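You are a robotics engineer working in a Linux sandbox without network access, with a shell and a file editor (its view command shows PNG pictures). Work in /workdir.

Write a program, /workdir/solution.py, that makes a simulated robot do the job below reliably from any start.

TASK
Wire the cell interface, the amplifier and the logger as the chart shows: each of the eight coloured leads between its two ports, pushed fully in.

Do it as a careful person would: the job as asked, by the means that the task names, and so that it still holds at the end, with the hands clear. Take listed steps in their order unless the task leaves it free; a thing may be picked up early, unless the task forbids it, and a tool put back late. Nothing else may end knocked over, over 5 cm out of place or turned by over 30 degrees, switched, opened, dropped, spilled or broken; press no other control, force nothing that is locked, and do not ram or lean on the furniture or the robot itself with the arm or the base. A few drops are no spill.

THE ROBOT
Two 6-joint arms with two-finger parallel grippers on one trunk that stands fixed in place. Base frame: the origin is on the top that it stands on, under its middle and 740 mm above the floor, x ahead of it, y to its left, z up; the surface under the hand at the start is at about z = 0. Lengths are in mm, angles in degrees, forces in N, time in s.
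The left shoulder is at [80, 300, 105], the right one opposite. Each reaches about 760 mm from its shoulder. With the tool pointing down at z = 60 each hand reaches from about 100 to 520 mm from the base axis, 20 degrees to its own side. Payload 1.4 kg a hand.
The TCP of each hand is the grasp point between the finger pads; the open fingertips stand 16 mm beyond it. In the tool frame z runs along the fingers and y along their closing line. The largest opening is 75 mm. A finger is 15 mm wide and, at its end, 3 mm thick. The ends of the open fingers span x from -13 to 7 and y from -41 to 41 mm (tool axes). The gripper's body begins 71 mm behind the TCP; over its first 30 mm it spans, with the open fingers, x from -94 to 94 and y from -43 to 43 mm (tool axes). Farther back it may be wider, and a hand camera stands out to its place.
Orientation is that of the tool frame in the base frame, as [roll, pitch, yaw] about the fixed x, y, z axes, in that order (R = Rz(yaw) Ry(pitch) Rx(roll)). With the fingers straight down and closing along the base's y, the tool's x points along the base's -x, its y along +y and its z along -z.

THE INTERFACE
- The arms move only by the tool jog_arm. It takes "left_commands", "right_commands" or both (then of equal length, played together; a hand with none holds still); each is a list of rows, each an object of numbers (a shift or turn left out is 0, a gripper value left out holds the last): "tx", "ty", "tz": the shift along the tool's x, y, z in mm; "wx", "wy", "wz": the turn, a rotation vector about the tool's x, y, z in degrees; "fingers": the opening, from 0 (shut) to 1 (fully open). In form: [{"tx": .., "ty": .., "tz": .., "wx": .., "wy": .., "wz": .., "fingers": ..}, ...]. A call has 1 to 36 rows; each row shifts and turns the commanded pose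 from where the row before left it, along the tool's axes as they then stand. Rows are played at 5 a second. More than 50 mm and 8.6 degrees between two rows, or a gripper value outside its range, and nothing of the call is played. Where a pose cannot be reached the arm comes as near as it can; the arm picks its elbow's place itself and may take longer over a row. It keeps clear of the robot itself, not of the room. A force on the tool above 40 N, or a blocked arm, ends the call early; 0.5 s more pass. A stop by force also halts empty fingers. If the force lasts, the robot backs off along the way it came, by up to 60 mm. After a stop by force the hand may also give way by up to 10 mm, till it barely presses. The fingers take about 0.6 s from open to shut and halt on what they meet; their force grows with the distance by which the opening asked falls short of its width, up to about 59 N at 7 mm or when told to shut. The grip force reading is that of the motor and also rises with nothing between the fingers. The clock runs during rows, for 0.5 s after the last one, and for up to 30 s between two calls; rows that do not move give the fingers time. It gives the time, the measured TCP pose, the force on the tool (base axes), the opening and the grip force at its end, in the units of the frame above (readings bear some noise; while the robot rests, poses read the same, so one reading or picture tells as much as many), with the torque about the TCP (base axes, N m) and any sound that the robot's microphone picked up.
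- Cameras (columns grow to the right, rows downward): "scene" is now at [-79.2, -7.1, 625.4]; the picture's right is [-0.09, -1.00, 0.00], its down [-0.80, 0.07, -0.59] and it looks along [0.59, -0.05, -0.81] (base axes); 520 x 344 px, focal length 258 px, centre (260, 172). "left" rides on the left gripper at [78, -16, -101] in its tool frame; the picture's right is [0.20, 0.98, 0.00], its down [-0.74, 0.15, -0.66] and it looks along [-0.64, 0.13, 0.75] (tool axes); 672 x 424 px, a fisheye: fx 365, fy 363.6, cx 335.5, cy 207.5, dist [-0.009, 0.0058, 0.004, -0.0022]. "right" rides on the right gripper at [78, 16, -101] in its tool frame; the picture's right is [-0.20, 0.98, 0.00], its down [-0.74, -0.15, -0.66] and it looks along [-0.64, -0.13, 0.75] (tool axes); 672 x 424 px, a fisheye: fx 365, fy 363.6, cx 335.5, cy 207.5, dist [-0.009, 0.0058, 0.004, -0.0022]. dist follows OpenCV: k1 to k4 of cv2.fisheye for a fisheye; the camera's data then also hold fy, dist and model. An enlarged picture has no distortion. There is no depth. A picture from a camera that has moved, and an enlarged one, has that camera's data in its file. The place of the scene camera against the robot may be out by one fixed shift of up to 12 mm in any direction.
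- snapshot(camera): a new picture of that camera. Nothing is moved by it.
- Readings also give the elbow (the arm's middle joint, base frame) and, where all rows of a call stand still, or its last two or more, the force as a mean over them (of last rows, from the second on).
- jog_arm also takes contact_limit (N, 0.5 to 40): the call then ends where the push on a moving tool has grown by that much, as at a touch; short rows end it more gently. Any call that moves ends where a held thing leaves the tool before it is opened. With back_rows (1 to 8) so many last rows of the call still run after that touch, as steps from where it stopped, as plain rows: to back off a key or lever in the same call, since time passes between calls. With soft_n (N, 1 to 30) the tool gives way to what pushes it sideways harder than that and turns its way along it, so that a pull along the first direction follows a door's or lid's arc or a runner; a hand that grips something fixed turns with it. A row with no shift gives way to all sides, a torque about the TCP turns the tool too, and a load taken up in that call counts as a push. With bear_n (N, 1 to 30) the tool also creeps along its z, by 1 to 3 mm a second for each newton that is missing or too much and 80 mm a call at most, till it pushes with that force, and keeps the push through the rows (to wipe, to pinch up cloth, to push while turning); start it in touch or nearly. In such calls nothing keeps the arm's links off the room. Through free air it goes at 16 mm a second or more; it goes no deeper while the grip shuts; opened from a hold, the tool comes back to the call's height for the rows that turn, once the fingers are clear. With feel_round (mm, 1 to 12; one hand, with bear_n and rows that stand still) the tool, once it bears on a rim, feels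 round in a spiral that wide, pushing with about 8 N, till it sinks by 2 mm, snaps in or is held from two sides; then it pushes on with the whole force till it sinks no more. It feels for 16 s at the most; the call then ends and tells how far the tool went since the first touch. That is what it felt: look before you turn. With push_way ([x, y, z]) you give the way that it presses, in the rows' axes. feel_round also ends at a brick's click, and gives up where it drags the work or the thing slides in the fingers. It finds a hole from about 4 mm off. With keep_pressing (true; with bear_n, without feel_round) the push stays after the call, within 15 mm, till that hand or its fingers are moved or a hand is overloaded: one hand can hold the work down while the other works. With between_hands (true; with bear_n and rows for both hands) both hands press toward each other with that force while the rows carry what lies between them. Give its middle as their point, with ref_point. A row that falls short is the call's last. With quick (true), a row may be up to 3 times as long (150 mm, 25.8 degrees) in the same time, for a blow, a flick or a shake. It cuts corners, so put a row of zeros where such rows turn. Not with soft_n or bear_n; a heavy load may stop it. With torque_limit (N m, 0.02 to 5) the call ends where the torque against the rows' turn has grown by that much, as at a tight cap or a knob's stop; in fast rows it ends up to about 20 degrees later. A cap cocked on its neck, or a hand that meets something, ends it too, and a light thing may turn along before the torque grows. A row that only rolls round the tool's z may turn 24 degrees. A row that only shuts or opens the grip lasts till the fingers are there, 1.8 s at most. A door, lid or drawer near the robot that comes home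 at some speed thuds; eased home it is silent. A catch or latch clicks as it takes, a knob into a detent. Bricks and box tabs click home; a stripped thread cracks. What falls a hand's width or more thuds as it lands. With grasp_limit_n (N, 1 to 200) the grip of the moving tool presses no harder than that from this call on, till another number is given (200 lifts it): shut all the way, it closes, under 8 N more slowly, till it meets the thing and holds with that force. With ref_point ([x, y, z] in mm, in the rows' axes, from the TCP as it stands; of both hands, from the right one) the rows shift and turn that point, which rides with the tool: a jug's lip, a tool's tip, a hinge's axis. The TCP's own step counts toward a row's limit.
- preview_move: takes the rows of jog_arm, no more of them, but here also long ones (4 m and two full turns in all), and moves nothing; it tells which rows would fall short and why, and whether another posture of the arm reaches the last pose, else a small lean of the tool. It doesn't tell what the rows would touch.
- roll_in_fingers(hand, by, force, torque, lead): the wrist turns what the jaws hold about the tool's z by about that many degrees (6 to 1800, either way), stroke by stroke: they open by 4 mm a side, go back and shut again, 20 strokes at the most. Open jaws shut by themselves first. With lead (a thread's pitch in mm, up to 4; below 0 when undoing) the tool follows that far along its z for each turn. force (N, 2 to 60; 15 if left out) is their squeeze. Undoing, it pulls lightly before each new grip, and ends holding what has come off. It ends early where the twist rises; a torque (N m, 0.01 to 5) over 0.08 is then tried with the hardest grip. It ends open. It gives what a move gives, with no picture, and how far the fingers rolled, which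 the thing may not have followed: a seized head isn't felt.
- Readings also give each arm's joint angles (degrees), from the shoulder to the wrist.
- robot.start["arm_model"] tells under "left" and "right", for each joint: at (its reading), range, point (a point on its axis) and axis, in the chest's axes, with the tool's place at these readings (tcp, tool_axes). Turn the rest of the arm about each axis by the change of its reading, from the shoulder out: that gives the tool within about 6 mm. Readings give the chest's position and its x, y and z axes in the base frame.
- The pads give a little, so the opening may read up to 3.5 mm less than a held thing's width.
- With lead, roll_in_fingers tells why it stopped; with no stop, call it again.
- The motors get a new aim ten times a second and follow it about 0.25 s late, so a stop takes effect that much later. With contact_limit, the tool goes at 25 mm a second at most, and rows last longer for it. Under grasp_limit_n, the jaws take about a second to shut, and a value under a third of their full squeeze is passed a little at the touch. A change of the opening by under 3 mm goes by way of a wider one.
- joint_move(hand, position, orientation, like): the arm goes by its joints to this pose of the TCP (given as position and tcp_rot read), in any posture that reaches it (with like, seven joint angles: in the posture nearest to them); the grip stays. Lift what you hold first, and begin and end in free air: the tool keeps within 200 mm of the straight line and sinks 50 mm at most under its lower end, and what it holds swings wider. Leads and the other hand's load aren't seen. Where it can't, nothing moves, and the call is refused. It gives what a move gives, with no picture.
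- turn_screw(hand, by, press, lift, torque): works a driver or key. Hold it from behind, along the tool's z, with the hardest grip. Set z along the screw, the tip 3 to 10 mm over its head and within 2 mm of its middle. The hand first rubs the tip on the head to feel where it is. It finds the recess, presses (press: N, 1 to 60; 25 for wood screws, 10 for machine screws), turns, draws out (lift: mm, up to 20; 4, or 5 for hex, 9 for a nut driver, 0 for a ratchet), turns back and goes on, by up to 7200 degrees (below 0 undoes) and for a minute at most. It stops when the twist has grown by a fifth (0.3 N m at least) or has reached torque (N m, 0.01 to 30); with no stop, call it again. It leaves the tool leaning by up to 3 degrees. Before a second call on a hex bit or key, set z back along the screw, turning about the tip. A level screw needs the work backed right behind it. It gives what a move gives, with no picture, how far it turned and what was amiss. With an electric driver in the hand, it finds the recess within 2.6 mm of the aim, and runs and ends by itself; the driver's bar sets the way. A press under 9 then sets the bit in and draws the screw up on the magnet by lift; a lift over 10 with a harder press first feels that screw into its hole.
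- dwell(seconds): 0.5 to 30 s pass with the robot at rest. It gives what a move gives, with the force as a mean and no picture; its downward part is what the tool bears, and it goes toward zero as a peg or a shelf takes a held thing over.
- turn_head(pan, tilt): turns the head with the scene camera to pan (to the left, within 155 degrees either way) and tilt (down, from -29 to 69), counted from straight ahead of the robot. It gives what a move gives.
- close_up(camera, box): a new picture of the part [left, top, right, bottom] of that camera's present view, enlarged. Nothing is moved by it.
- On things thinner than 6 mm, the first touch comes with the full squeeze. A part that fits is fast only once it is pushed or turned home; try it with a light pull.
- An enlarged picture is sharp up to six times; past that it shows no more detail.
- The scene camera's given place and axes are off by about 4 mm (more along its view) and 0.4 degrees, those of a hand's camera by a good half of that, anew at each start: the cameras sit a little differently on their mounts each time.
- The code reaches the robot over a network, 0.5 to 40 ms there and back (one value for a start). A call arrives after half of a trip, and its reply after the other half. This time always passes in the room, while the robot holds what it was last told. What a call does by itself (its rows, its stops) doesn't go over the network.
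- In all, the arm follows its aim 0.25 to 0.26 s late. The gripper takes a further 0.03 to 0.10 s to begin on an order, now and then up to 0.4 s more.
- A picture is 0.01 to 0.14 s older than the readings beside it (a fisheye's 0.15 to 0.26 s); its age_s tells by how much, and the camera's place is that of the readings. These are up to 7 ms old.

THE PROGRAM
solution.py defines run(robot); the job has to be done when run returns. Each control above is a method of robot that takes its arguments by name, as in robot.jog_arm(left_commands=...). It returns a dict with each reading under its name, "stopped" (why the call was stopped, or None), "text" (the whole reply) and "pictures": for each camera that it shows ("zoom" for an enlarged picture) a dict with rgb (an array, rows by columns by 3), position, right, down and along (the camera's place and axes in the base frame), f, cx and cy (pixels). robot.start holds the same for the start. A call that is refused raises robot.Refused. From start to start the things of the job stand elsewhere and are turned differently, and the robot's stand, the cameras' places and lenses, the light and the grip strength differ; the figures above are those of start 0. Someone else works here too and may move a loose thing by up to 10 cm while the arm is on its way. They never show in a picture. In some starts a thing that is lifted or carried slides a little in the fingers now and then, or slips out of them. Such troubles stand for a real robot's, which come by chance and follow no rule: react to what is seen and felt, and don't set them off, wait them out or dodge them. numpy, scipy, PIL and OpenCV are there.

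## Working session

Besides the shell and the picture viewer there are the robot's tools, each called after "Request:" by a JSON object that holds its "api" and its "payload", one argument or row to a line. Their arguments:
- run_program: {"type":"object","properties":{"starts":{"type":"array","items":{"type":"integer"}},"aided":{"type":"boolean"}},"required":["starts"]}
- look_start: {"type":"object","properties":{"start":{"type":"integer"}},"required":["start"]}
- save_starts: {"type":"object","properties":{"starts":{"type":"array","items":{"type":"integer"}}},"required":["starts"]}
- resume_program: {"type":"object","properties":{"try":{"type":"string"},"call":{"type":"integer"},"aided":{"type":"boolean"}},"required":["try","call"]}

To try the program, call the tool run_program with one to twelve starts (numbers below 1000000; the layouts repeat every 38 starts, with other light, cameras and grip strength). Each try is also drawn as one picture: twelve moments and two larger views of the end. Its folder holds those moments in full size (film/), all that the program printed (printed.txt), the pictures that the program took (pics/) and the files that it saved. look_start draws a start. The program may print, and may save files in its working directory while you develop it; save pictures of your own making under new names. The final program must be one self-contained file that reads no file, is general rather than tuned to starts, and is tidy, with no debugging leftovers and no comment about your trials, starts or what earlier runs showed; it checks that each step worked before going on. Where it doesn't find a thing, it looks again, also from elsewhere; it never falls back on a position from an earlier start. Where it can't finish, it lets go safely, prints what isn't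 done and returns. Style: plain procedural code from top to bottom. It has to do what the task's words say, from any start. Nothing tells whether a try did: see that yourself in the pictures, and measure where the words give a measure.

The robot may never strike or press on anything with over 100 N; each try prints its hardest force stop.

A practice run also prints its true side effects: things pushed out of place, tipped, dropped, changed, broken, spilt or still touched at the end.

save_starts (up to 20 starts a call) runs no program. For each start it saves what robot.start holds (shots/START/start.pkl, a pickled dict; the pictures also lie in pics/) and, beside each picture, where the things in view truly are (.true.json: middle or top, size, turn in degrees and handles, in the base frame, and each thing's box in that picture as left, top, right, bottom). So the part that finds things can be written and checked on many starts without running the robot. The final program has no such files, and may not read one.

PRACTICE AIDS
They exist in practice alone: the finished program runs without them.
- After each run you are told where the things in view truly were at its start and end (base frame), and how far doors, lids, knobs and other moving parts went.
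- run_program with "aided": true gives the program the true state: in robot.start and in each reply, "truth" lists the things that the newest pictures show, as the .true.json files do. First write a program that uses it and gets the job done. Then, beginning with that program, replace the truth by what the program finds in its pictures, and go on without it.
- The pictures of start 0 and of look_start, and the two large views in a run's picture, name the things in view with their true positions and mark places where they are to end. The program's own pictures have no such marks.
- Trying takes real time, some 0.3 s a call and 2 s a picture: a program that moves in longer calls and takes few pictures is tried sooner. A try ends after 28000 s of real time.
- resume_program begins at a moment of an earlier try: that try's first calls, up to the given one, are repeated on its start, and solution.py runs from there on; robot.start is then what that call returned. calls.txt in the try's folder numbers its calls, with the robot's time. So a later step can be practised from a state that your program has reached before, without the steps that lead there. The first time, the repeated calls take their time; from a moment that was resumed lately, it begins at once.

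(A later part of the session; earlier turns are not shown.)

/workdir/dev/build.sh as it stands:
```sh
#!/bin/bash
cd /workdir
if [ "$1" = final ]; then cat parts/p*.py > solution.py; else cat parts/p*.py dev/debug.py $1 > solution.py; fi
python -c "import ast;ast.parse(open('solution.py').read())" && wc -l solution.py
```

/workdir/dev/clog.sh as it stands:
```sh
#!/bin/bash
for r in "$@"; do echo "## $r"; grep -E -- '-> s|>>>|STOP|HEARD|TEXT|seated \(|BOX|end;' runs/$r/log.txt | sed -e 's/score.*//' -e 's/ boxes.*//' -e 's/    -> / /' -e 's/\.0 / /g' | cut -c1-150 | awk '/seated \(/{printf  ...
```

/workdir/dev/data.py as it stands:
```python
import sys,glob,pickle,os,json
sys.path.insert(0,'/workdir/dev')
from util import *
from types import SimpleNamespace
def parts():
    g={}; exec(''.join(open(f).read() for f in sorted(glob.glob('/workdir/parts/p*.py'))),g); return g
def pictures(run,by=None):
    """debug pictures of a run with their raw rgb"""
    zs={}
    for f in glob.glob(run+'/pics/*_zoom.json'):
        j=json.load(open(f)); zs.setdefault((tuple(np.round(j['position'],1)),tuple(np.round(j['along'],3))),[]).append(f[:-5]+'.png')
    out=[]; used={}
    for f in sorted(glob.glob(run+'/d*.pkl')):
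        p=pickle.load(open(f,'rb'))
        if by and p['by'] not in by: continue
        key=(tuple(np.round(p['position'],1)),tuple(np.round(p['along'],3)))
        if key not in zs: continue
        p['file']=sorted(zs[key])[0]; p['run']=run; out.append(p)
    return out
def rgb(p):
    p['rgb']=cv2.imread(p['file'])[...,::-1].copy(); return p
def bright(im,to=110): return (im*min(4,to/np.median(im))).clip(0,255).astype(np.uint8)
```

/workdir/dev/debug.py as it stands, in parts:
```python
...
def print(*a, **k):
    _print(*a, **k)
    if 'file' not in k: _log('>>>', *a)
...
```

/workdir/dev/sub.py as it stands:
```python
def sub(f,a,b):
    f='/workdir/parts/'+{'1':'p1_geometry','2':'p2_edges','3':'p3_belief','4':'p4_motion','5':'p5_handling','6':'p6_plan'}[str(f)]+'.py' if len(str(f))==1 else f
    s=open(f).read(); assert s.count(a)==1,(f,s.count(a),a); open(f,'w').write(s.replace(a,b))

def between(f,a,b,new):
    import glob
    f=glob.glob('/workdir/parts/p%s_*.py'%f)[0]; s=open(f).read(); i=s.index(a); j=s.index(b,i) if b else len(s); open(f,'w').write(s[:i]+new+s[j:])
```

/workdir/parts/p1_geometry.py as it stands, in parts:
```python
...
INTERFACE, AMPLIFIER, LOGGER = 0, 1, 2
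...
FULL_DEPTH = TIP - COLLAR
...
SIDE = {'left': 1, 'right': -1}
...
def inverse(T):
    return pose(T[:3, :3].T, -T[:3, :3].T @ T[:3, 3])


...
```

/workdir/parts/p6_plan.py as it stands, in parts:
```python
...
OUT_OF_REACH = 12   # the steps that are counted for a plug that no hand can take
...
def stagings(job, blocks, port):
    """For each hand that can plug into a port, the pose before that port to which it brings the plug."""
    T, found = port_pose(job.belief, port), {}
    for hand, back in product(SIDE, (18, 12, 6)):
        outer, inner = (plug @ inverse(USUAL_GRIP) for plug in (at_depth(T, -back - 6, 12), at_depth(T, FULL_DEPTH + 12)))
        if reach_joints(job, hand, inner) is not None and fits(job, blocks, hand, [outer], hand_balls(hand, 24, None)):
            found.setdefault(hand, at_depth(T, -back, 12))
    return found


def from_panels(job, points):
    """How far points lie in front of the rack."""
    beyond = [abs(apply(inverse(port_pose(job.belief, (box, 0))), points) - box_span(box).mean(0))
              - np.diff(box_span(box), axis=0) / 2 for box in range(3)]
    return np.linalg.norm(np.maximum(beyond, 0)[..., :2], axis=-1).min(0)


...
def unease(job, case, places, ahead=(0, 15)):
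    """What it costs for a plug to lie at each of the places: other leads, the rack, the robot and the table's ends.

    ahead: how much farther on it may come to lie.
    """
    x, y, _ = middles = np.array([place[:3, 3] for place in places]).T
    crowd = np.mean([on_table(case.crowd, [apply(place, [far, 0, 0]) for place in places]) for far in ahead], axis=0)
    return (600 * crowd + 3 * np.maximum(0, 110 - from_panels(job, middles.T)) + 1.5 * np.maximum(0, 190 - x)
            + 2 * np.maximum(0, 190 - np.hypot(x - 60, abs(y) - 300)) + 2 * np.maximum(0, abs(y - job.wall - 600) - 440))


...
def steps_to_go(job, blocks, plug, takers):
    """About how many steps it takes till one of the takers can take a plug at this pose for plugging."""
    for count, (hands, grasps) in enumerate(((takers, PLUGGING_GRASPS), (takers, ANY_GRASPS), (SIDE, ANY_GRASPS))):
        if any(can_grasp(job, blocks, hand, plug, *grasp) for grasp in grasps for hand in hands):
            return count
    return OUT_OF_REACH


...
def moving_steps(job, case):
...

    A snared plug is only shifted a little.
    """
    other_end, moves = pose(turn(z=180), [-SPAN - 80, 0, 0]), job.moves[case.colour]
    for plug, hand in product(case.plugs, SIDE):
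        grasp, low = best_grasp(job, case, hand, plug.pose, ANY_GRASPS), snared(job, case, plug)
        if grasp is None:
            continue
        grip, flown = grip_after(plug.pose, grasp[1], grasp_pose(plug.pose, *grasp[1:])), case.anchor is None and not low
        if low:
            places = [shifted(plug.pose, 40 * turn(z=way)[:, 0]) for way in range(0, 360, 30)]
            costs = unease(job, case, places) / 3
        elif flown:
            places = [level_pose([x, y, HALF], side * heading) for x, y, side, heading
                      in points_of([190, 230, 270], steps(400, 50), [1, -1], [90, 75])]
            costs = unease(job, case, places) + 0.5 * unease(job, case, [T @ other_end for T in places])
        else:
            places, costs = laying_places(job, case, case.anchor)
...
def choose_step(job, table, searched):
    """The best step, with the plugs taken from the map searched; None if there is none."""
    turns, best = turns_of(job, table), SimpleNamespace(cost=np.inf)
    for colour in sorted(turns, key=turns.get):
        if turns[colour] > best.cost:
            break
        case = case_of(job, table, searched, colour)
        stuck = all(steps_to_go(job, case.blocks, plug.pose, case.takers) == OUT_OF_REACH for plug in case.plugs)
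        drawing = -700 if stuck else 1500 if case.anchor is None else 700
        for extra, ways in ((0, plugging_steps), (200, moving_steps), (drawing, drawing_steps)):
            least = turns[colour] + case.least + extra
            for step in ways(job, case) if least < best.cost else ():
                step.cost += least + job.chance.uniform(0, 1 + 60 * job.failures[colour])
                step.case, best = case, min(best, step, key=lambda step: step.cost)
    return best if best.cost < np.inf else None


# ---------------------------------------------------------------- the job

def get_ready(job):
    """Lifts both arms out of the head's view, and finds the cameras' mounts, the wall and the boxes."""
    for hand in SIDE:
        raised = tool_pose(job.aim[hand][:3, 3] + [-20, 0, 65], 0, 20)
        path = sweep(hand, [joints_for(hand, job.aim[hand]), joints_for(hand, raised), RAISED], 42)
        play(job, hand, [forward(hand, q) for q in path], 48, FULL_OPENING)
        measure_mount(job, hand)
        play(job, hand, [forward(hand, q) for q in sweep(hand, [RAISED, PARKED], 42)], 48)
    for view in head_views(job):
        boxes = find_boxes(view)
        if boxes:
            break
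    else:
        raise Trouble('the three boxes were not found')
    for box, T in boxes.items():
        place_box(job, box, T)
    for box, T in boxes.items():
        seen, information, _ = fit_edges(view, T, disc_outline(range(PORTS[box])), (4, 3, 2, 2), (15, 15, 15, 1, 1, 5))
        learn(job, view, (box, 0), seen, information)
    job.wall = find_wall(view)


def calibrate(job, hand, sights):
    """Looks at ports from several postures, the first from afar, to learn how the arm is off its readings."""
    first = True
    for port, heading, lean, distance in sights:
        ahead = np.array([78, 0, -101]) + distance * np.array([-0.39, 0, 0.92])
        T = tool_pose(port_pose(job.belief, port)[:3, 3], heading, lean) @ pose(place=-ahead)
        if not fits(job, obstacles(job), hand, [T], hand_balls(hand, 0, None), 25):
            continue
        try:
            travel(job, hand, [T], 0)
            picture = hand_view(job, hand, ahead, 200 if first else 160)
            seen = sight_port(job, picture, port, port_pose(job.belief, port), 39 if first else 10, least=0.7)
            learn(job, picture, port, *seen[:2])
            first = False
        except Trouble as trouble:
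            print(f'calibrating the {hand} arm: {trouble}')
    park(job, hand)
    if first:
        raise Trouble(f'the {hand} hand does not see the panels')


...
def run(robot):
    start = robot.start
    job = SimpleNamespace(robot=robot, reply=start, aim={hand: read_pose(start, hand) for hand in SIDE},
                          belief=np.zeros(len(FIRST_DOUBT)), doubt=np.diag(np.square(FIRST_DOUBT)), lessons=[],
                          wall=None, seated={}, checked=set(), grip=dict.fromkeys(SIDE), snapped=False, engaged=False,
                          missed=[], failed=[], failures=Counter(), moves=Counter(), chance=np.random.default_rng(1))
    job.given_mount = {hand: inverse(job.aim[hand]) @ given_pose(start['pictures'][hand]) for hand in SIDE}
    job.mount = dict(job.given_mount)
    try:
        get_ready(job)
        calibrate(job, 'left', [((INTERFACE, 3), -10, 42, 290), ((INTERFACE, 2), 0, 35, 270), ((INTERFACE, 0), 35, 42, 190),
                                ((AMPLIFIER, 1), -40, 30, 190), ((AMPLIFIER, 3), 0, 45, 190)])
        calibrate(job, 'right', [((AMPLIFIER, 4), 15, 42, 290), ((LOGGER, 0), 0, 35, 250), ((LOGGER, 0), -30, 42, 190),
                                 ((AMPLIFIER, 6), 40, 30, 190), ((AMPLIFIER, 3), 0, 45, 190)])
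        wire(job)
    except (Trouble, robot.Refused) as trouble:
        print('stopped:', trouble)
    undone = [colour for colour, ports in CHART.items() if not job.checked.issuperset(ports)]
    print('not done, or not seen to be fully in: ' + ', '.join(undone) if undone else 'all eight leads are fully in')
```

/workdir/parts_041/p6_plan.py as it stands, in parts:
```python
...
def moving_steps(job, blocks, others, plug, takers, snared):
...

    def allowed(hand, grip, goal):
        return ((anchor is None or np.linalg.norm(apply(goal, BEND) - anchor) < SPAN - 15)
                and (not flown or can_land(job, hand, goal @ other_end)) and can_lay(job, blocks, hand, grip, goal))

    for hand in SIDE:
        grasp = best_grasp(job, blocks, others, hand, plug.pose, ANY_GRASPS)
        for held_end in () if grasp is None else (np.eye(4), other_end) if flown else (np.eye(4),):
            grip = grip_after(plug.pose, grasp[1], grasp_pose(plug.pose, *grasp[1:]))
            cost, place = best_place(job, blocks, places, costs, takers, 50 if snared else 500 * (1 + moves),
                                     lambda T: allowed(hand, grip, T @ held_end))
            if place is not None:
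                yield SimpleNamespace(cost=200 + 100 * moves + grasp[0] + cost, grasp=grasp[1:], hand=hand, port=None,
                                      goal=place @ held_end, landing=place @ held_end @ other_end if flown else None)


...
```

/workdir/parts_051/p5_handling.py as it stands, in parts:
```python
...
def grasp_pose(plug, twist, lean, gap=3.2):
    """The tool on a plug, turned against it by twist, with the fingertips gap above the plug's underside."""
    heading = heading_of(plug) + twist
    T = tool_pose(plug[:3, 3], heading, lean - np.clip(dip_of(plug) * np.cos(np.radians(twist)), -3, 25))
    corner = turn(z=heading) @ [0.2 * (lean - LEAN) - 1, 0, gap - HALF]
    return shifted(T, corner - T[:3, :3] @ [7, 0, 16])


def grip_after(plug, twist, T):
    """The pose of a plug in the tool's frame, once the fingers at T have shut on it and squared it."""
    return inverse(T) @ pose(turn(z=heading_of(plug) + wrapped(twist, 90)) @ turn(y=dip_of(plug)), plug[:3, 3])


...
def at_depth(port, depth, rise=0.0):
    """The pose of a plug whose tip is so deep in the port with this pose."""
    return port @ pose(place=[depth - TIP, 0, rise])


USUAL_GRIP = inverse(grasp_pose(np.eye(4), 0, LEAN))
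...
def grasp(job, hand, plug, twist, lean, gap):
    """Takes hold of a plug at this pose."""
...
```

```bash
cd /workdir && python - <<'E'
import sys; sys.path.insert(0,'dev')
from sub import *
sub(6,'''        stuck = all(steps_to_go(job, case.blocks, plug.pose, case.takers) == OUT_OF_REACH for plug in case.plugs)
        drawing = -700 if stuck else 1500 if case.anchor is None else 700
        for extra, ways in ((0, plugging_steps), (200, moving_steps), (drawing, drawing_steps)):
''','''        to_go = min([OUT_OF_REACH] + [steps_to_go(job, case.blocks, plug.pose, case.takers) for plug in case.plugs])
        drawing = -700 if to_go == OUT_OF_REACH else 1500 if case.anchor is None else 700
        for extra, ways in ((0, plugging_steps), (0 if to_go else 200, moving_steps), (drawing, drawing_steps)):
''')
sub(6,'''        outer, inner = (plug @ inverse(USUAL_GRIP) for plug in (at_depth(T, -back - 6, 12), at_depth(T, FULL_DEPTH + 12)))
''','''        outer, inner = (at_depth(T, *place) @ inverse(USUAL_GRIP) for place in ((-back - 6, 12), (FULL_DEPTH + 12, 0)))
''')
sub(6,'''    return (600 * crowd + 3 * np.maximum(0, 110 - from_panels(job, middles.T)) + 1.5 * np.maximum(0, 190 - x)
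            + 2 * np.maximum(0, 190 - np.hypot(x - 60, abs(y) - 300)) + 2 * np.maximum(0, abs(y - job.wall - 600) - 440))
''','''    too_near = [110 - from_panels(job, middles.T), 190 - x, 190 - np.hypot(x - 60, abs(y) - 300),
                abs(y - job.wall - 600) - 440]
    return 600 * crowd + [3, 1.5, 2, 2] @ np.maximum(too_near, 0)
''')
sub(6,'''        grip, flown = grip_after(plug.pose, grasp[1], grasp_pose(plug.pose, *grasp[1:])), case.anchor is None and not low
''','''        grip = grip_after(plug.pose, grasp[1], grasp_pose(plug.pose, *grasp[1:]))
        flown = case.anchor is None and not low
''')
sub(6,'''        calibrate(job, 'left', [((INTERFACE, 3), -10, 42, 290), ((INTERFACE, 2), 0, 35, 270), ((INTERFACE, 0), 35, 42, 190),
                                ((AMPLIFIER, 1), -40, 30, 190), ((AMPLIFIER, 3), 0, 45, 190)])
        calibrate(job, 'right', [((AMPLIFIER, 4), 15, 42, 290), ((LOGGER, 0), 0, 35, 250), ((LOGGER, 0), -30, 42, 190),
                                 ((AMPLIFIER, 6), 40, 30, 190), ((AMPLIFIER, 3), 0, 45, 190)])
''','''        for hand in SIDE:
            calibrate(job, hand)
''')
sub(6,'''def calibrate(job, hand, sights):''','''def calibrate(job, hand):''')
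sub(6,'''in sights:''','''in SIGHTS[hand]:''')
sub(6,'''# ---------------------------------------------------------------- the job
''','''# ---------------------------------------------------------------- the job

# The looks that calibrate an arm: the port, the tool's heading and lean, and the camera's distance.
SIGHTS = {'left': [((INTERFACE, 3), -10, 42, 290), ((INTERFACE, 2), 0, 35, 270), ((INTERFACE, 0), 35, 42, 190),
                   ((AMPLIFIER, 1), -40, 30, 190), ((AMPLIFIER, 3), 0, 45, 190)],
          'right': [((AMPLIFIER, 4), 15, 42, 290), ((LOGGER, 0), 0, 35, 250), ((LOGGER, 0), -30, 42, 190),
                    ((AMPLIFIER, 6), 40, 30, 190), ((AMPLIFIER, 3), 0, 45, 190)]}

''')
E
awk 'length>120{print FILENAME": "FNR": "length}' parts/*.py; python dev/dry.py 051_start113:2 045_start75:2 051_start52:14 051_start52:8 051_start132:2 051_start46:2 | grep -v rows; dev/build.sh
```

```text
051_start113:2 black [375. -14.] 90 left (208, 42) cost 2066 None pick_plug False [270. 250.] (array([ 270., -107.]), -90) cpu 0.9 2.5
045_start75:2 black [374. -14.] 90 left (208, 42) cost 2061 None pick_plug False [270. 250.] (array([ 270., -107.]), -90) cpu 0.9 1.7
051_start52:14 orange [ 190. -101.] 90 right (0, 42) cost 1222 None pick_plug False [230. 257.] (array([ 230., -100.]), -90) cpu 0.9 2.9
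051_start52:8 white [384. 354.] 60 left (0, 42) cost 2472 None pick_plug False [178. -95.] (array([270., 250.]), 75) cpu 0.9 1.9
051_start132:2 red [412. 250.] 78 left (0, 4) cost 2230 None pick_plug False [270. 307.] (array([270., -50.]), -90) cpu 0.8 2.1
051_start46:2 red [360. 254.] 90 left (-12, 42) cost 1967 (1, 1) pick_plug False [ 358. -115.] (array([200., 127.]), 85) cpu 0.8 2.1
1977 solution.py
```

```bash
cd /workdir && python - <<'E'
import glob,re,collections
c=collections.defaultdict(list); used=set()
for d in glob.glob('runs/*_start*'):
    m=re.search(r'(\d+)_start(\d+)',d); r,s=int(m[1]),int(m[2]); used.add(s)
    if r in (36,41,45,51): c[s%38].append(r)
print({k:sorted(c[k]) for k in range(38)}); print(sorted(used))
E
```

```text
{0: [], 1: [36], 2: [36], 3: [45], 4: [45], 5: [45], 6: [45], 7: [51], 8: [51], 9: [51], 10: [45], 11: [51], 12: [51], 13: [51], 14: [36, 51], 15: [], 16: [36, 41], 17: [36], 18: [36, 41, 45, 51], 19: [41], 20: [36], 21: [36], 22: [41], 23: [36], 24: [36], 25: [36], 26: [41, 45, 51], 27: [36], 28: [41], 29: [41], 30: [41, 45, 51], 31: [41, 45], 32: [41], 33: [45], 34: [41], 35: [41, 45, 51], 36: [], 37: [45, 51]}
[0, 1, 2, 3, 4, 5, 6, 7, 8, 9, 10, 11, 12, 13, 14, 15, 16, 17, 18, 19, 20, 21, 22, 23, 24, 25, 26, 27, 28, 29, 30, 31, 32, 33, 34, 35, 36, 37, 39, 40, 41, 42, 43, 44, 45, 46, 47, 48, 49, 50, 51, 52, 54, 56, 57, 60, 64, 68, 69, 71, 73, 75, 94, 102, 106, 111, 113, 132, 140]
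```

Request:
{"api": "run_program", "payload": {
  "starts": [151,38,53,74,77,78,55,58,59,61,62,63]
}}

```text
start 151: the program ran to its end; ended at 1230 s after 889 calls; force stops 0; side effects: none; picture: runs/052_start151/film.png
truly, at the start (base frame, mm): yellow lead middle [161.0, 68.0, 5.0]; yellow plug middle [217.0, 239.0, 7.0], turned -115.0 degrees; yellow plug middle [107.0, -104.0, 7.0], turned -129.0 degrees; purple lead middle [176.0, 141.0, 3.0]; purple plug middle [171.0, 323.0, 7.0], turned -67.0 degrees; purple plug middle [187.0, -40.0, 7.0], turned -115.0 degrees; white lead middle [290.0, 161.0, 3.0]; white plug middle [293.0, 344.0, 7.0], turned -70.0 degrees; white plug middle [286.0, -21.0, 7.0], turned -106.0 degrees; red lead middle [357.0, 178.0, 3.0]; red plug middle [374.0, 360.0, 7.0], turned -79.0 degrees; red plug middle [338.0, -3.0, 7.0], turned -115.0 degrees; green lead middle [232.0, -408.0, 3.0]; green plug middle [247.0, -225.0, 7.0], turned -74.0 degrees; green plug middle [216.0, -589.0, 7.0], turned -110.0 degrees; black lead middle [342.0, -196.0, 4.0]
truly, at the end (base frame, mm): yellow lead middle [324.0, -6.0, 31.0]; yellow plug middle [398.0, -133.0, 42.0], turned -31.0 degrees; yellow plug middle [399.0, 121.0, 42.0], turned 139.0 degrees; purple lead middle [311.0, -71.0, 25.0]; purple plug middle [398.0, -165.0, 42.0], turned 82.0 degrees; purple plug middle [399.0, 25.0, 42.0], turned 164.0 degrees; white lead middle [303.0, -273.0, 27.0]; white plug middle [394.0, -329.0, 42.0], turned 0.0 degrees; white plug middle [398.0, -229.0, 42.0], turned -119.0 degrees; red lead middle [327.0, 57.0, 24.0]; red plug middle [399.0, -69.0, 42.0], turned -22.0 degrees; red plug middle [399.0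, 185.0, 42.0], turned 107.0 degrees; green lead middle [313.0, -7.0, 25.0]; green plug middle [398.0, -101.0, 42.0], turned -8.0 degrees; green plug middle [399.0, 89.0, 42.0], turned -164.0 degrees; black lead middle [299.0, -287.0, 22.0]
black lead: there is no room for the hand
black lead: there is no room for the hand
black lead: there is no room for the hand
all eight leads are fully in

start 38: the program ran to its end; ended at 1032 s after 765 calls; force stops 0; side effects: none; picture: runs/052_start38/film.png
truly, at the start (base frame, mm): yellow lead middle [206.0, 156.0, 3.0]; yellow plug middle [223.0, 339.0, 7.0], turned -78.0 degrees; yellow plug middle [185.0, -25.0, 7.0], turned -112.0 degrees; purple lead middle [151.0, 73.0, 3.0]; purple plug middle [172.0, 256.0, 7.0], turned 147.0 degrees; purple plug middle [141.0, -110.0, 7.0], turned -177.0 degrees; white lead middle [290.0, 229.0, 3.0]; white plug middle [293.0, 412.0, 7.0], turned -70.0 degrees; white plug middle [286.0, 47.0, 7.0], turned -106.0 degrees; red lead middle [341.0, 196.0, 3.0]; red plug middle [351.0, 378.0, 7.0], turned -76.0 degrees; red plug middle [329.0, 14.0, 7.0], turned -113.0 degrees; green lead middle [174.0, -290.0, 3.0]; green plug middle [184.0, -107.0, 7.0], turned -72.0 degrees; green plug middle [163.0, -471.0, 7.0], turned -109.0 degrees; black lead middle [306.0, -171.0, 6.0]
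truly, at the end (base frame, mm): yellow lead middle [322.0, 52.0, 31.0]; yellow plug middle [373.0, 170.0, 42.0], turned 64.0 degrees; yellow plug middle [398.0, -83.0, 42.0], turned 90.0 degrees; purple lead middle [298.0, -27.0, 36.0]; purple plug middle [398.0, -115.0, 42.0], turned 9.0 degrees; purple plug middle [384.0, 75.0, 42.0], turned -166.0 degrees; white lead middle [307.0, -228.0, 21.0]; white plug middle [399.0, -273.0, 42.0], turned 32.0 degrees; white plug middle [399.0, -179.0, 42.0], turned -128.0 degrees; red lead middle [312.0, 102.0, 19.0]; red plug middle [399.0, -19.0, 42.0], turned -14.0 degrees; red plug middle [366.0, 234.0, 42.0], turned 138.0 degrees; green lead middle [296.0, 34.0, 29.0]; green plug middle [377.0, 139.0, 42.0], turned 80.0 degrees; green plug middle [399.0, -51.0, 42.0], turned 131.0 degrees; black lead middle [307.0, -257.0, 21.0]
all eight leads are fully in

start 53: the program ran to its end; ended at 1020 s after 754 calls; force stops 0; side effects: none; picture: runs/052_start53/film.png
truly, at the start (base frame, mm): yellow lead middle [118.0, 19.0, 3.0]; yellow plug middle [120.0, 202.0, 7.0], turned -77.0 degrees; yellow plug middle [115.0, -163.0, 7.0], turned -112.0 degrees; purple lead middle [213.0, 102.0, 3.0]; purple plug middle [173.0, 281.0, 7.0], turned -64.0 degrees; purple plug middle [251.0, -76.0, 7.0], turned -99.0 degrees; white lead middle [303.0, 115.0, 3.0]; white plug middle [290.0, 297.0, 7.0], turned -65.0 degrees; white plug middle [314.0, -67.0, 7.0], turned -102.0 degrees; red lead middle [356.0, 97.0, 3.0]; red plug middle [335.0, 278.0, 7.0], turned -67.0 degrees; red plug middle [375.0, -85.0, 7.0], turned -104.0 degrees; green lead middle [288.0, -462.0, 4.0]; green plug middle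 [245.0, -289.0, 7.0], turned -67.0 degrees; green plug middle [325.0, -639.0, 7.0], turned -127.0 degrees; black lead middle [201.0, -365.0, 3.0]
truly, at the end (base frame, mm): yellow lead middle [313.0, -59.0, 30.0]; yellow plug middle [398.0, -183.0, 42.0], turned 17.0 degrees; yellow plug middle [373.0, 77.0, 42.0], turned -145.0 degrees; purple lead middle [301.0, -120.0, 31.0]; purple plug middle [398.0, -215.0, 42.0], turned -54.0 degrees; purple plug middle [384.0, -18.0, 42.0], turned 158.0 degrees; white lead middle [300.0, -313.0, 21.0]; white plug middle [384.0, -370.0, 42.0], turned -29.0 degrees; white plug middle [398.0, -279.0, 42.0], turned -160.0 degrees; red lead middle [311.0, 4.0, 19.0]; red plug middle [366.0, 141.0, 42.0], turned -35.0 degrees; red plug middle [399.0, -119.0, 42.0], turned 131.0 degrees; green lead middle [307.0, -59.0, 22.0]; green plug middle [399.0, -151.0, 42.0], turned -56.0 degrees; green plug middle [377.0, 46.0, 42.0], turned -124.0 degrees; black lead middle [295.0, -342.0, 23.0]
all eight leads are fully in

start 74: the program ran to its end; ended at 943 s after 729 calls; force stops 0; side effects: none; picture: runs/052_start74/film.png
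truly, at the start (base frame, mm): yellow lead middle [140.0, 357.0, 4.0]; yellow plug middle [111.0, 537.0, 7.0], turned -132.0 degrees; yellow plug middle [168.0, 177.0, 7.0], turned -30.0 degrees; purple lead middle [139.0, 333.0, 3.0]; purple plug middle [160.0, 514.0, 7.0], turned -85.0 degrees; purple plug middle [116.0, 152.0, 7.0], turned -115.0 degrees; white lead middle [284.0, 429.0, 3.0]; white plug middle [264.0, 611.0, 7.0], turned -63.0 degrees; white plug middle [303.0, 248.0, 7.0], turned -99.0 degrees; red lead middle [352.0, 417.0, 3.0]; red plug middle [347.0, 599.0, 7.0], turned -72.0 degrees; red plug middle [355.0, 234.0, 7.0], turned -108.0 degrees; green lead middle [227.0, 20.0, 4.0]; green plug middle [228.0, 203.0, 7.0], turned -11.0 degrees; green plug middle [223.0, -161.0, 7.0], turned -135.0 degrees; black lead middle [250.0, -89.0, 3.0]
truly, at the end (base frame, mm): yellow lead middle [321.0, 245.0, 29.0]; yellow plug middle [399.0, 371.0, 42.0], turned 62.0 degrees; yellow plug middle [398.0, 117.0, 42.0], turned 174.0 degrees; purple lead middle [317.0, 164.0, 32.0]; purple plug middle [399.0, 275.0, 42.0], turned 16.0 degrees; purple plug middle [398.0, 85.0, 42.0], turned -154.0 degrees; white lead middle [306.0, -29.0, 24.0]; white plug middle [399.0, -73.0, 42.0], turned -47.0 degrees; white plug middle [399.0, 21.0, 42.0], turned -127.0 degrees; red lead middle [330.0, 307.0, 19.0]; red plug middle [399.0, 181.0, 42.0], turned 14.0 degrees; red plug middle [399.0, 435.0, 42.0], turned 118.0 degrees; green lead middle [316.0, 243.0, 26.0]; green plug middle [399.0, 149.0, 42.0], turned 89.0 degrees; green plug middle [398.0, 339.0, 42.0], turned -112.0 degrees; black lead middle [298.0, -61.0, 22.0]
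all eight leads are fully in

start 77: the program ran to its end; ended at 982 s after 728 calls; force stops 0; side effects: none; picture: runs/052_start77/film.png
truly, at the start (base frame, mm): yellow lead middle [171.0, 125.0, 3.0]; yellow plug middle [201.0, 305.0, 7.0], turned -86.0 degrees; yellow plug middle [139.0, -55.0, 7.0], turned -121.0 degrees; purple lead middle [243.0, 215.0, 3.0]; purple plug middle [251.0, 397.0, 7.0], turned -78.0 degrees; purple plug middle [234.0, 33.0, 7.0], turned -114.0 degrees; white lead middle [295.0, 202.0, 3.0]; white plug middle [308.0, 385.0, 7.0], turned -73.0 degrees; white plug middle [280.0, 21.0, 7.0], turned -110.0 degrees; red lead middle [386.0, 156.0, 3.0]; red plug middle [450.0, 328.0, 7.0], turned -62.0 degrees; red plug middle [364.0, -27.0, 7.0], turned -135.0 degrees; green lead middle [263.0, -362.0, 7.0]; green plug middle [231.0, -182.0, 7.0], turned -76.0 degrees; green plug middle [319.0, -536.0, 7.0], turned -79.0 degrees; black lead middle [260.0, -245.0, 3.0]
truly, at the end (base frame, mm): yellow lead middle [321.0, 44.0, 35.0]; yellow plug middle [399.0, -83.0, 42.0], turned 132.0 degrees; yellow plug middle [398.0, 171.0, 42.0], turned -46.0 degrees; purple lead middle [308.0, -20.0, 23.0]; purple plug middle [399.0, 75.0, 42.0], turned -20.0 degrees; purple plug middle [399.0, -115.0, 42.0], turned -145.0 degrees; white lead middle [308.0, -229.0, 21.0]; white plug middle [399.0, -273.0, 42.0], turned 0.0 degrees; white plug middle [399.0, -179.0, 42.0], turned -105.0 degrees; red lead middle [326.0, 120.0, 20.0]; red plug middle [399.0, -19.0, 42.0], turned -70.0 degrees; red plug middle [398.0, 235.0, 42.0], turned 148.0 degrees; green lead middle [309.0, 49.0, 26.0]; green plug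 middle [399.0, -51.0, 42.0], turned -80.0 degrees; green plug middle [398.0, 139.0, 42.0], turned 95.0 degrees; black lead middle [308.0, -259.0, 20.0]
all eight leads are fully in

start 78: the program ran to its end; ended at 962 s after 721 calls; force stops 0; side effects: none; picture: runs/052_start78/film.png
truly, at the start (base frame, mm): yellow lead middle [141.0, -14.0, 3.0]; yellow plug middle [108.0, 165.0, 7.0], turned -65.0 degrees; yellow plug middle [173.0, -194.0, 7.0], turned -101.0 degrees; purple lead middle [184.0, 83.0, 3.0]; purple plug middle [163.0, 264.0, 7.0], turned -70.0 degrees; purple plug middle [202.0, -99.0, 7.0], turned -105.0 degrees; white lead middle [359.0, 159.0, 3.0]; white plug middle [407.0, 335.0, 7.0], turned -84.0 degrees; white plug middle [310.0, -17.0, 7.0], turned -121.0 degrees; red lead middle [236.0, 82.0, 3.0]; red plug middle [234.0, 264.0, 7.0], turned -73.0 degrees; red plug middle [236.0, -100.0, 7.0], turned -109.0 degrees; green lead middle [191.0, -359.0, 3.0]; green plug middle [218.0, -178.0, 7.0], turned -78.0 degrees; green plug middle [163.0, -539.0, 7.0], turned -114.0 degrees; black lead middle [293.0, -450.0, 3.0]
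truly, at the end (base frame, mm): yellow lead middle [322.0, -57.0, 40.0]; yellow plug middle [399.0, -183.0, 42.0], turned 128.0 degrees; yellow plug middle [399.0, 71.0, 42.0], turned -113.0 degrees; purple lead middle [311.0, -124.0, 26.0]; purple plug middle [399.0, -215.0, 42.0], turned 104.0 degrees; purple plug middle [398.0, -25.0, 42.0], turned -146.0 degrees; white lead middle [307.0, -328.0, 20.0]; white plug middle [398.0, -373.0, 42.0], turned 0.0 degrees; white plug middle [398.0, -279.0, 42.0], turned 176.0 degrees; red lead middle [327.0, 9.0, 26.0]; red plug middle [399.0, -119.0, 42.0], turned 53.0 degrees; red plug middle [399.0, 135.0, 42.0], turned 168.0 degrees; green lead middle [314.0, -56.0, 23.0]; green plug middle [399.0, -151.0, 42.0], turned 46.0 degrees; green plug middle [399.0, 39.0, 42.0], turned -103.0 degrees; black lead middle [308.0, -359.0, 21.0]
all eight leads are fully in

start 55: the program ran to its end; ended at 1021 s after 767 calls; force stops 0; side effects: none; picture: runs/052_start55/film.png
truly, at the start (base frame, mm): yellow lead middle [151.0, 83.0, 4.0]; yellow plug middle [187.0, 260.0, 7.0], turned -92.0 degrees; yellow plug middle [113.0, -96.0, 7.0], turned 173.0 degrees; purple lead middle [189.0, 182.0, 3.0]; purple plug middle [245.0, 355.0, 7.0], turned -93.0 degrees; purple plug middle [130.0, 10.0, 7.0], turned -129.0 degrees; white lead middle [345.0, 279.0, 3.0]; white plug middle [377.0, 459.0, 7.0], turned -79.0 degrees; white plug middle [312.0, 100.0, 7.0], turned -116.0 degrees; red lead middle [363.0, 204.0, 3.0]; red plug middle [429.0, 372.0, 7.0], turned -84.0 degrees; red plug middle [335.0, 19.0, 7.0], turned -158.0 degrees; green lead middle [206.0, -192.0, 3.0]; green plug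 middle [203.0, -12.0, 7.0], turned -74.0 degrees; green plug middle [242.0, -367.0, 7.0], turned -85.0 degrees; black lead middle [239.0, -205.0, 4.0]
truly, at the end (base frame, mm): yellow lead middle [317.0, 39.0, 37.0]; yellow plug middle [399.0, -83.0, 42.0], turned 90.0 degrees; yellow plug middle [384.0, 172.0, 42.0], turned -136.0 degrees; purple lead middle [319.0, -42.0, 27.0]; purple plug middle [394.0, 77.0, 42.0], turned 91.0 degrees; purple plug middle [399.0, -115.0, 42.0], turned -93.0 degrees; white lead middle [300.0, -226.0, 19.0]; white plug middle [381.0, -279.0, 42.0], turned 155.0 degrees; white plug middle [398.0, -179.0, 42.0], turned -165.0 degrees; red lead middle [309.0, 116.0, 25.0]; red plug middle [399.0, -19.0, 42.0], turned -54.0 degrees; red plug middle [378.0, 236.0, 42.0], turned 14.0 degrees; green lead middle [311.0, 40.0, 19.0]; green plug middle [399.0, -51.0, 42.0], turned 8.0 degrees; green plug middle [388.0, 140.0, 42.0], turned -173.0 degrees; black lead middle [302.0, -255.0, 26.0]
all eight leads are fully in

start 58: the program ran to its end; ended at 965 s after 729 calls; force stops 0; side effects: none; picture: runs/052_start58/film.png
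truly, at the start (base frame, mm): yellow lead middle [157.0, 172.0, 3.0]; yellow plug middle [135.0, -9.0, 7.0], turned -118.0 degrees; purple lead middle [261.0, 235.0, 3.0]; purple plug middle [261.0, 418.0, 7.0], turned -76.0 degrees; purple plug middle [260.0, 53.0, 7.0], turned -112.0 degrees; white lead middle [297.0, 236.0, 3.0]; white plug middle [294.0, 418.0, 7.0], turned -68.0 degrees; white plug middle [298.0, 53.0, 7.0], turned -105.0 degrees; red lead middle [359.0, 213.0, 3.0]; red plug middle [374.0, 395.0, 7.0], turned -78.0 degrees; red plug middle [341.0, 31.0, 7.0], turned -115.0 degrees; green lead middle [195.0, -208.0, 3.0]; green plug middle [185.0, -25.0, 7.0], turned -66.0 degrees; green plug middle [203.0, -390.0, 7.0], turned -102.0 degrees; black lead middle [241.0, -243.0, 3.0]; black plug middle [227.0, -60.0, 7.0], turned -65.0 degrees
truly, at the end (base frame, mm): yellow lead middle [311.0, 41.0, 32.0]; yellow plug middle [378.0, 173.0, 42.0], turned 158.0 degrees; yellow plug middle [398.0, -83.0, 42.0], turned -169.0 degrees; purple lead middle [303.0, -26.0, 28.0]; purple plug middle [399.0, -115.0, 42.0], turned 111.0 degrees; purple plug middle [384.0, 77.0, 42.0], turned -96.0 degrees; white lead middle [308.0, -228.0, 19.0]; white plug middle [399.0, -273.0, 42.0], turned -3.0 degrees; white plug middle [398.0, -179.0, 42.0], turned -104.0 degrees; red lead middle [316.0, 109.0, 17.0]; red plug middle [375.0, 237.0, 42.0], turned -53.0 degrees; red plug middle [399.0, -19.0, 42.0], turned 152.0 degrees; green lead middle [303.0, 41.0, 26.0]; green plug middle [398.0, -51.0, 42.0], turned 0.0 degrees; green plug middle [380.0, 141.0, 42.0], turned -156.0 degrees; black lead middle [307.0, -259.0, 22.0]
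all eight leads are fully in

start 59: the program ran to its end; ended at 1021 s after 752 calls; force stops 0; side effects: none; picture: runs/052_start59/film.png
truly, at the start (base frame, mm): yellow lead middle [209.0, 165.0, 3.0]; yellow plug middle [190.0, 347.0, 7.0], turned -76.0 degrees; yellow plug middle [226.0, -17.0, 7.0], turned -103.0 degrees; purple lead middle [255.0, 214.0, 3.0]; purple plug middle [244.0, 399.0, 7.0], turned 174.0 degrees; purple plug middle [261.0, 30.0, 7.0], turned 142.0 degrees; white lead middle [243.0, 210.0, 5.0]; white plug middle [295.0, 383.0, 7.0], turned -164.0 degrees; white plug middle [180.0, 40.0, 7.0], turned -111.0 degrees; red lead middle [341.0, 184.0, 3.0]; red plug middle [335.0, 366.0, 7.0], turned -71.0 degrees; red plug middle [344.0, 2.0, 7.0], turned -108.0 degrees; green lead middle [190.0, -218.0, 3.0]; green plug middle [162.0, -37.0, 7.0], turned -59.0 degrees; green plug middle [217.0, -398.0, 7.0], turned -98.0 degrees; black lead middle [260.0, -327.0, 4.0]
truly, at the end (base frame, mm): yellow lead middle [324.0, 38.0, 25.0]; yellow plug middle [398.0, -83.0, 42.0], turned 32.0 degrees; yellow plug middle [384.0, 172.0, 42.0], turned -110.0 degrees; purple lead middle [311.0, -34.0, 24.0]; purple plug middle [383.0, 76.0, 42.0], turned 74.0 degrees; purple plug middle [399.0, -115.0, 42.0], turned -118.0 degrees; white lead middle [297.0, -217.0, 26.0]; white plug middle [398.0, -179.0, 42.0], turned 45.0 degrees; white plug middle [396.0, -276.0, 42.0], turned 163.0 degrees; red lead middle [323.0, 108.0, 22.0]; red plug middle [399.0, -19.0, 42.0], turned 44.0 degrees; red plug middle [385.0, 236.0, 42.0], turned 157.0 degrees; green lead middle [300.0, 40.0, 38.0]; green plug middle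 [384.0, 140.0, 42.0], turned 108.0 degrees; green plug middle [398.0, -51.0, 42.0], turned 168.0 degrees; black lead middle [297.0, -236.0, 21.0]
white lead: the plug sits badly in the fingers
all eight leads are fully in

start 61: the program ran to its end; ended at 1076 s after 792 calls; force stops 0; side effects: none; picture: runs/052_start61/film.png
truly, at the start (base frame, mm): yellow lead middle [186.0, 107.0, 3.0]; yellow plug middle [212.0, 290.0, 7.0], turned 107.0 degrees; yellow plug middle [168.0, -75.0, 7.0], turned 86.0 degrees; purple lead middle [242.0, 176.0, 3.0]; purple plug middle [249.0, 359.0, 7.0], turned -80.0 degrees; purple plug middle [228.0, -6.0, 7.0], turned -111.0 degrees; white lead middle [401.0, 239.0, 3.0]; white plug middle [445.0, 417.0, 7.0], turned -70.0 degrees; white plug middle [380.0, 58.0, 7.0], turned -125.0 degrees; red lead middle [327.0, 217.0, 3.0]; red plug middle [323.0, 399.0, 7.0], turned -72.0 degrees; red plug middle [328.0, 34.0, 7.0], turned -109.0 degrees; green lead middle [171.0, -169.0, 4.0]; green plug middle [180.0, 14.0, 7.0], turned -92.0 degrees; black lead middle [251.0, -335.0, 5.0]; black plug middle [251.0, -155.0, 7.0], turned -88.0 degrees
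truly, at the end (base frame, mm): yellow lead middle [327.0, 47.0, 29.0]; yellow plug middle [398.0, -83.0, 42.0], turned -11.0 degrees; yellow plug middle [399.0, 176.0, 42.0], turned -160.0 degrees; purple lead middle [319.0, -33.0, 26.0]; purple plug middle [399.0, 80.0, 42.0], turned 74.0 degrees; purple plug middle [398.0, -115.0, 42.0], turned -102.0 degrees; white lead middle [297.0, -231.0, 22.0]; white plug middle [399.0, -179.0, 42.0], turned 39.0 degrees; white plug middle [399.0, -273.0, 42.0], turned -162.0 degrees; red lead middle [331.0, 110.0, 20.0]; red plug middle [399.0, -19.0, 42.0], turned 28.0 degrees; red plug middle [399.0, 240.0, 42.0], turned 126.0 degrees; green lead middle [310.0, 45.0, 21.0]; green plug middle [399.0, 144.0, 42.0], turned 60.0 degrees; green plug middle [398.0, -51.0, 42.0], turned 172.0 degrees; black lead middle [306.0, -260.0, 25.0]
all eight leads are fully in

start 62: the program ran to its end; ended at 1083 s after 809 calls; force stops 0; side effects: none; picture: runs/052_start62/film.png
truly, at the start (base frame, mm): yellow lead middle [168.0, 84.0, 3.0]; yellow plug middle [220.0, 259.0, 7.0], turned -93.0 degrees; yellow plug middle [115.0, -90.0, 7.0], turned -128.0 degrees; purple lead middle [263.0, 142.0, 3.0]; purple plug middle [265.0, 324.0, 7.0], turned -77.0 degrees; purple plug middle [258.0, -41.0, 7.0], turned -112.0 degrees; white lead middle [308.0, 140.0, 3.0]; white plug middle [305.0, 323.0, 7.0], turned -68.0 degrees; white plug middle [308.0, -42.0, 7.0], turned -105.0 degrees; red lead middle [424.0, 194.0, 3.0]; red plug middle [492.0, 363.0, 7.0], turned -90.0 degrees; red plug middle [373.0, 18.0, 7.0], turned -127.0 degrees; green lead middle [193.0, -336.0, 3.0]; green plug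 middle [203.0, -154.0, 7.0], turned -72.0 degrees; green plug middle [181.0, -518.0, 7.0], turned -109.0 degrees; black lead middle [267.0, -348.0, 4.0]
truly, at the end (base frame, mm): yellow lead middle [324.0, -8.0, 38.0]; yellow plug middle [398.0, -133.0, 42.0], turned 9.0 degrees; yellow plug middle [399.0, 121.0, 42.0], turned -82.0 degrees; purple lead middle [318.0, -85.0, 25.0]; purple plug middle [399.0, 25.0, 42.0], turned 73.0 degrees; purple plug middle [398.0, -165.0, 42.0], turned -116.0 degrees; white lead middle [293.0, -267.0, 26.0]; white plug middle [372.0, -322.0, 42.0], turned 39.0 degrees; white plug middle [399.0, -229.0, 42.0], turned -102.0 degrees; red lead middle [331.0, 48.0, 25.0]; red plug middle [399.0, -69.0, 42.0], turned 71.0 degrees; red plug middle [399.0, 185.0, 42.0], turned 90.0 degrees; green lead middle [307.0, -7.0, 26.0]; green plug middle [399.0, 89.0, 42.0], turned 65.0 degrees; green plug middle [399.0, -101.0, 42.0], turned 169.0 degrees; black lead middle [283.0, -296.0, 22.0]
red lead: there is no room for the hand
red lead: there is no room for the hand
all eight leads are fully in

start 63: the program ran to its end; ended at 1028 s after 763 calls; force stops 0; side effects: none; picture: runs/052_start63/film.png
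truly, at the start (base frame, mm): yellow lead middle [144.0, 147.0, 3.0]; yellow plug middle [157.0, 329.0, 7.0], turned -80.0 degrees; yellow plug middle [130.0, -35.0, 7.0], turned -116.0 degrees; purple lead middle [215.0, 194.0, 3.0]; purple plug middle [231.0, 372.0, 7.0], turned -84.0 degrees; purple plug middle [226.0, 18.0, 7.0], turned -103.0 degrees; white lead middle [240.0, 170.0, 4.0]; white plug middle [295.0, 345.0, 7.0], turned -156.0 degrees; white plug middle [180.0, -2.0, 7.0], turned -45.0 degrees; red lead middle [389.0, 124.0, 3.0]; red plug middle [409.0, 307.0, 7.0], turned -69.0 degrees; red plug middle [382.0, -57.0, 7.0], turned -116.0 degrees; green lead middle [192.0, -259.0, 3.0]; green plug middle [186.0, -76.0, 7.0], turned -67.0 degrees; green plug middle [197.0, -441.0, 7.0], turned -104.0 degrees; black lead middle [247.0, -293.0, 3.0]
truly, at the end (base frame, mm): yellow lead middle [322.0, 42.0, 42.0]; yellow plug middle [398.0, -83.0, 42.0], turned 12.0 degrees; yellow plug middle [398.0, 171.0, 42.0], turned -48.0 degrees; purple lead middle [318.0, -29.0, 30.0]; purple plug middle [399.0, 75.0, 42.0], turned 87.0 degrees; purple plug middle [399.0, -115.0, 42.0], turned -113.0 degrees; white lead middle [299.0, -225.0, 25.0]; white plug middle [384.0, -275.0, 42.0], turned -15.0 degrees; white plug middle [398.0, -179.0, 42.0], turned 148.0 degrees; red lead middle [330.0, 109.0, 20.0]; red plug middle [399.0, -19.0, 42.0], turned -9.0 degrees; red plug middle [398.0, 235.0, 42.0], turned 123.0 degrees; green lead middle [313.0, 43.0, 25.0]; green plug middle [398.0, -51.0, 42.0], turned -6.0 degrees; green plug middle [399.0, 139.0, 42.0], turned -121.0 degrees; black lead middle [291.0, -256.0, 21.0]
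all eight leads are fully in
```

```bash
cd /workdir && cp -r parts parts_052 && cp solution.py tmp/solution_052.py && dev/clog.sh 052_start151 052_start62 052_start59 | cut -c1-135 | grep -vE 'cost [0-9]{1,2} port' ; grep -B2 'no room' runs/052_start151/log.txt runs/052_start62/log.txt | grep lying | cut -c1-140; grep -B8 'sits badly' runs/052_start59/log.txt | cut -c1-160
```

```text
## 052_start151

[46 t51] s2 black [376. -14.] 90 left grasp 208 42 cost 2073 MOVE to [270. 250.] 90 land 270 -107 -90 cpu 2.8
[72 t97] s3 black [270. 246.] 102 right grasp 0 42 cost 1054 port (2, 1) land 238 -96 77 cpu 1.9
[74 t107] >>> black lead: there is no room for the hand
[86 t116] s4 black [270. 246.] 102 right grasp -24 42 cost 1386 port (1, 7) land 191 -492 -89 cpu 2.3
[88 t127] >>> black lead: there is no room for the hand
[100 t138] s5 black [270. 246.] 102 left grasp 0 4 cost 1687 MOVE to [270. 250.] 90 land 270 -107 -90 cpu 3.4
[127 t191] s6 black [268. 251.] 126 right grasp -24 42 cost 1413 port (1, 7) land 191 -492 -89 cpu 4.0
[129 t204] >>> black lead: there is no room for the hand
[141 t213] s7 black [ 344. -102.] -117 right grasp 180 42 cost 1593 MOVE to [ 230. -257.] -90 land 230 100 90 cpu 2.9
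[167 t259] s8 black [246. 104.] 108 right grasp 0 42 cost 1852 port (2, 1) land 238 -96 77 cpu 2.4 =>13.41
[245 t364] s10 blue [ 386. -488.] -87 right grasp 0 4 cost 2162 MOVE to [ 190. -457.] -90 land 190 -100 90 cpu 2.1
[272 t413] s11 blue [ 188. -454.] -90 right grasp 0 42 cost 1059 port (1, 5) land 245 58 77 cpu 1.6 =>13.07
[356 t520] s13 red [373. 356.] 84 left grasp 0 42 cost 2246 port (1, 1) land 301 191 65 cpu 1.6 =>13.45
[431 t617] s15 orange [ 320. -538.] -87 right grasp 0 42 cost 2496 port (0, 1) land 205 -85 -85 cpu 1.8 =>13.10
[509 t719] s17 white [292. 340.] 81 left grasp 0 42 cost 2679 MOVE to [177.6 -94.8] -105 land 270 250 75 cpu 1.3
[536 t766] s18 white [256. 250.] 72 right grasp 24 42 cost 1093 port (1, 6) land 337 -482 -57 cpu 2.2 =>13.24
[613 t870] s20 green [ 222. -582.] -93 right grasp 0 42 cost 2822 port (0, 3) land 204 -150 -85 cpu 1.3 =>13.46
[691 t970] s22 yellow [110. -98.] -105 left grasp 0 42 cost 2945 port (0, 2) land 203 -119 -85 cpu 1.2 =>13.04
[771 t1075] s24 purple [183. -34.] -90 left grasp 0 42 cost 3125 port (0, 5) land 262 284 73 cpu 0.9 =>12.88
[889 t1230] >>> all eight leads are fully in
[889 t1230] end; real 2250 s, cpu 150 s
## 052_start62

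[46 t50] s2 red [369.  26.] -108 right grasp 180 42 cost 2006 MOVE to [ 230. -257.] -90 land 230 100 90 cpu 2.9
[73 t100] s3 red [ 240. -256.] -102 left grasp 0 42 cost 804 port (0, 0) land 199 -53 -85 cpu 2.1
[75 t111] >>> red lead: there is no room for the hand
[87 t121] s4 red [ 240. -256.] -102 left grasp 24 42 cost 1114 port (0, 0) land 199 -53 -85 cpu 1.9
[89 t131] >>> red lead: there is no room for the hand
[101 t142] s5 red [236.  96.] 108 right grasp 0 42 cost 1371 port (1, 1) land 237 188 77 cpu 2.1 =>13.51
[181 t246] s7 blue [ 432. -555.] -78 right grasp 12 42 cost 2071 port (1, 5) land 199 49 85 cpu 2.5 =>13.03
[260 t350] s9 black [ 259. -168.] 87 right grasp 0 42 cost 2660 port (1, 7) land 366 -507 -49 cpu 2.8 =>13.54
[337 t451] s11 white [299. 322.] 84 left grasp 0 42 cost 2669 MOVE to [177.6 -94.8] -105 land 270 250 75 cpu 1.5
[364 t498] s12 white [278. 260.] 72 right grasp 0 42 cost 1074 port (1, 6) land 331 -483 -57 cpu 0.9 =>13.40
[444 t604] s14 orange [ 227. -534.] -93 right grasp 0 42 cost 2721 port (0, 1) land 197 -85 -85 cpu 1.6 =>13.43
[536 t721] s16 purple [258. 322.] 90 left grasp -12 42 cost 2753 port (0, 5) land 309 287 61 cpu 1.3 =>13.30
[612 t824] s18 green [ 195. -153.] 81 right grasp 0 42 cost 3094 port (0, 3) land 197 -149 -85 cpu 1.3 =>13.63
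[692 t930] s20 yellow [116. -78.] -120 left grasp 0 42 cost 3152 port (0, 2) land 363 373 49 cpu 1.1 =>13.43
[809 t1083] >>> all eight leads are fully in
[809 t1083] end; real 2193 s, cpu 130 s
## 052_start59

[46 t52] s2 blue [316. -78.] 102 right grasp 0 42 cost 2269 port (0, 4) land 212 -138 -81 cpu 1.4 =>13.53
[122 t152] s4 red [338. 362.] 90 left grasp 0 42 cost 2326 port (1, 1) land 283 240 69 cpu 1.3 =>13.54
[196 t250] s6 black [ 252. -499.] -90 right grasp 0 42 cost 2454 port (1, 7) land 373 -458 -49 cpu 1.3 =>13.71
[274 t353] s8 orange [ 308. -420.] -78 right grasp 0 42 cost 2623 port (1, 0) land 226 -235 -81 cpu 3.8 =>13.38
[312 t410] s9 orange [ 237. -250.] -93 left grasp 24 42 cost 555 port (0, 1)  cpu 1.6 =>13.50
[348 t459] s10 white [184.  44.] -105 left grasp 0 42 cost 2681 MOVE to [ 190. -307.] -90 land 190 50 90 cpu 2.5
[375 t508] s11 white [240.  55.] 93 right grasp 0 42 cost 1188 port (1, 6) land 320 -437 -61 cpu 1.1
[388 t545] >>> white lead: the plug sits badly in the fingers
[405 t561] s12 white [ 224. -114.] 72 right grasp 0 42 cost 968 port (1, 6) land 283 -437 -69 cpu 0.9 =>12.87
[491 t668] s14 purple [246. 393.] 90 left grasp 0 42 cost 2725 port (0, 5) land 286 337 65 cpu 1.0 =>13.48
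[566 t769] s16 yellow [230. -12.] -81 left grasp 0 42 cost 2991 port (0, 2) land 359 423 49 cpu 1.6 =>13.48
[641 t872] s18 green [166. -41.] 96 right grasp 0 42 cost 3057 port (0, 3) land 193 -99 -85 cpu 1.0 =>13.96
[752 t1020] >>> all eight leads are fully in
[752 t1020] end; real 2021 s, cpu 114 s
runs/052_start151/log.txt-[74 t107]   lying off [-2.9  8.7  6.1 10.2 22.2  5.5] score 0.53
runs/052_start151/log.txt-[88 t127]   lying off [-2.3  6.6  5.7  7.3 13.6 -7.4] score 0.66
runs/052_start151/log.txt-[129 t204]   lying off [ 2.3 -5.1  7.   7.2 13.5 -9.4] score 0.66
runs/052_start62/log.txt-[75 t111]   lying off [ 0.7 -3.7  5.  -9.6 23.7  4.6] score 0.69
runs/052_start62/log.txt-[89 t131]   lying off [ -3.   -4.8   5.8 -10.5  17.8   3.3] score 0.48
[360 t496]   lay down, width 12.6
[375 t508] == step 11 seated 8 plugs whi(191,-303,-90|1.87) whi(240,55,93|1.86)
[375 t508]    -> s11 white [240.  55.] 93 right grasp 0 42 cost 1188 port (1, 6) land 320 -437 -61 cpu 1.1
[377 t517]   lying off [ -3.5   1.5   7.9  26.1  17.8 -18. ] score 0.63
[383 t528]   shut 12.9 off [ 0.3 -0.  -0.7] z 14.9
[383 t528]   bring pivot [ 191. -253.    7.]
[388 t545]   port (1, 6) off [ 0.   1.3 -0.6  0.1 -0.3  0.3] share 0.91
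[388 t545]   tip [-19.6  -0.   16.9] rot [ -0.3 -11.4  -0.3] slip [ -0.6   0.6  -2.  -11.9] sh 0.65 0.91
[388 t545] >>> white lead: the plug sits badly in the fingers
```

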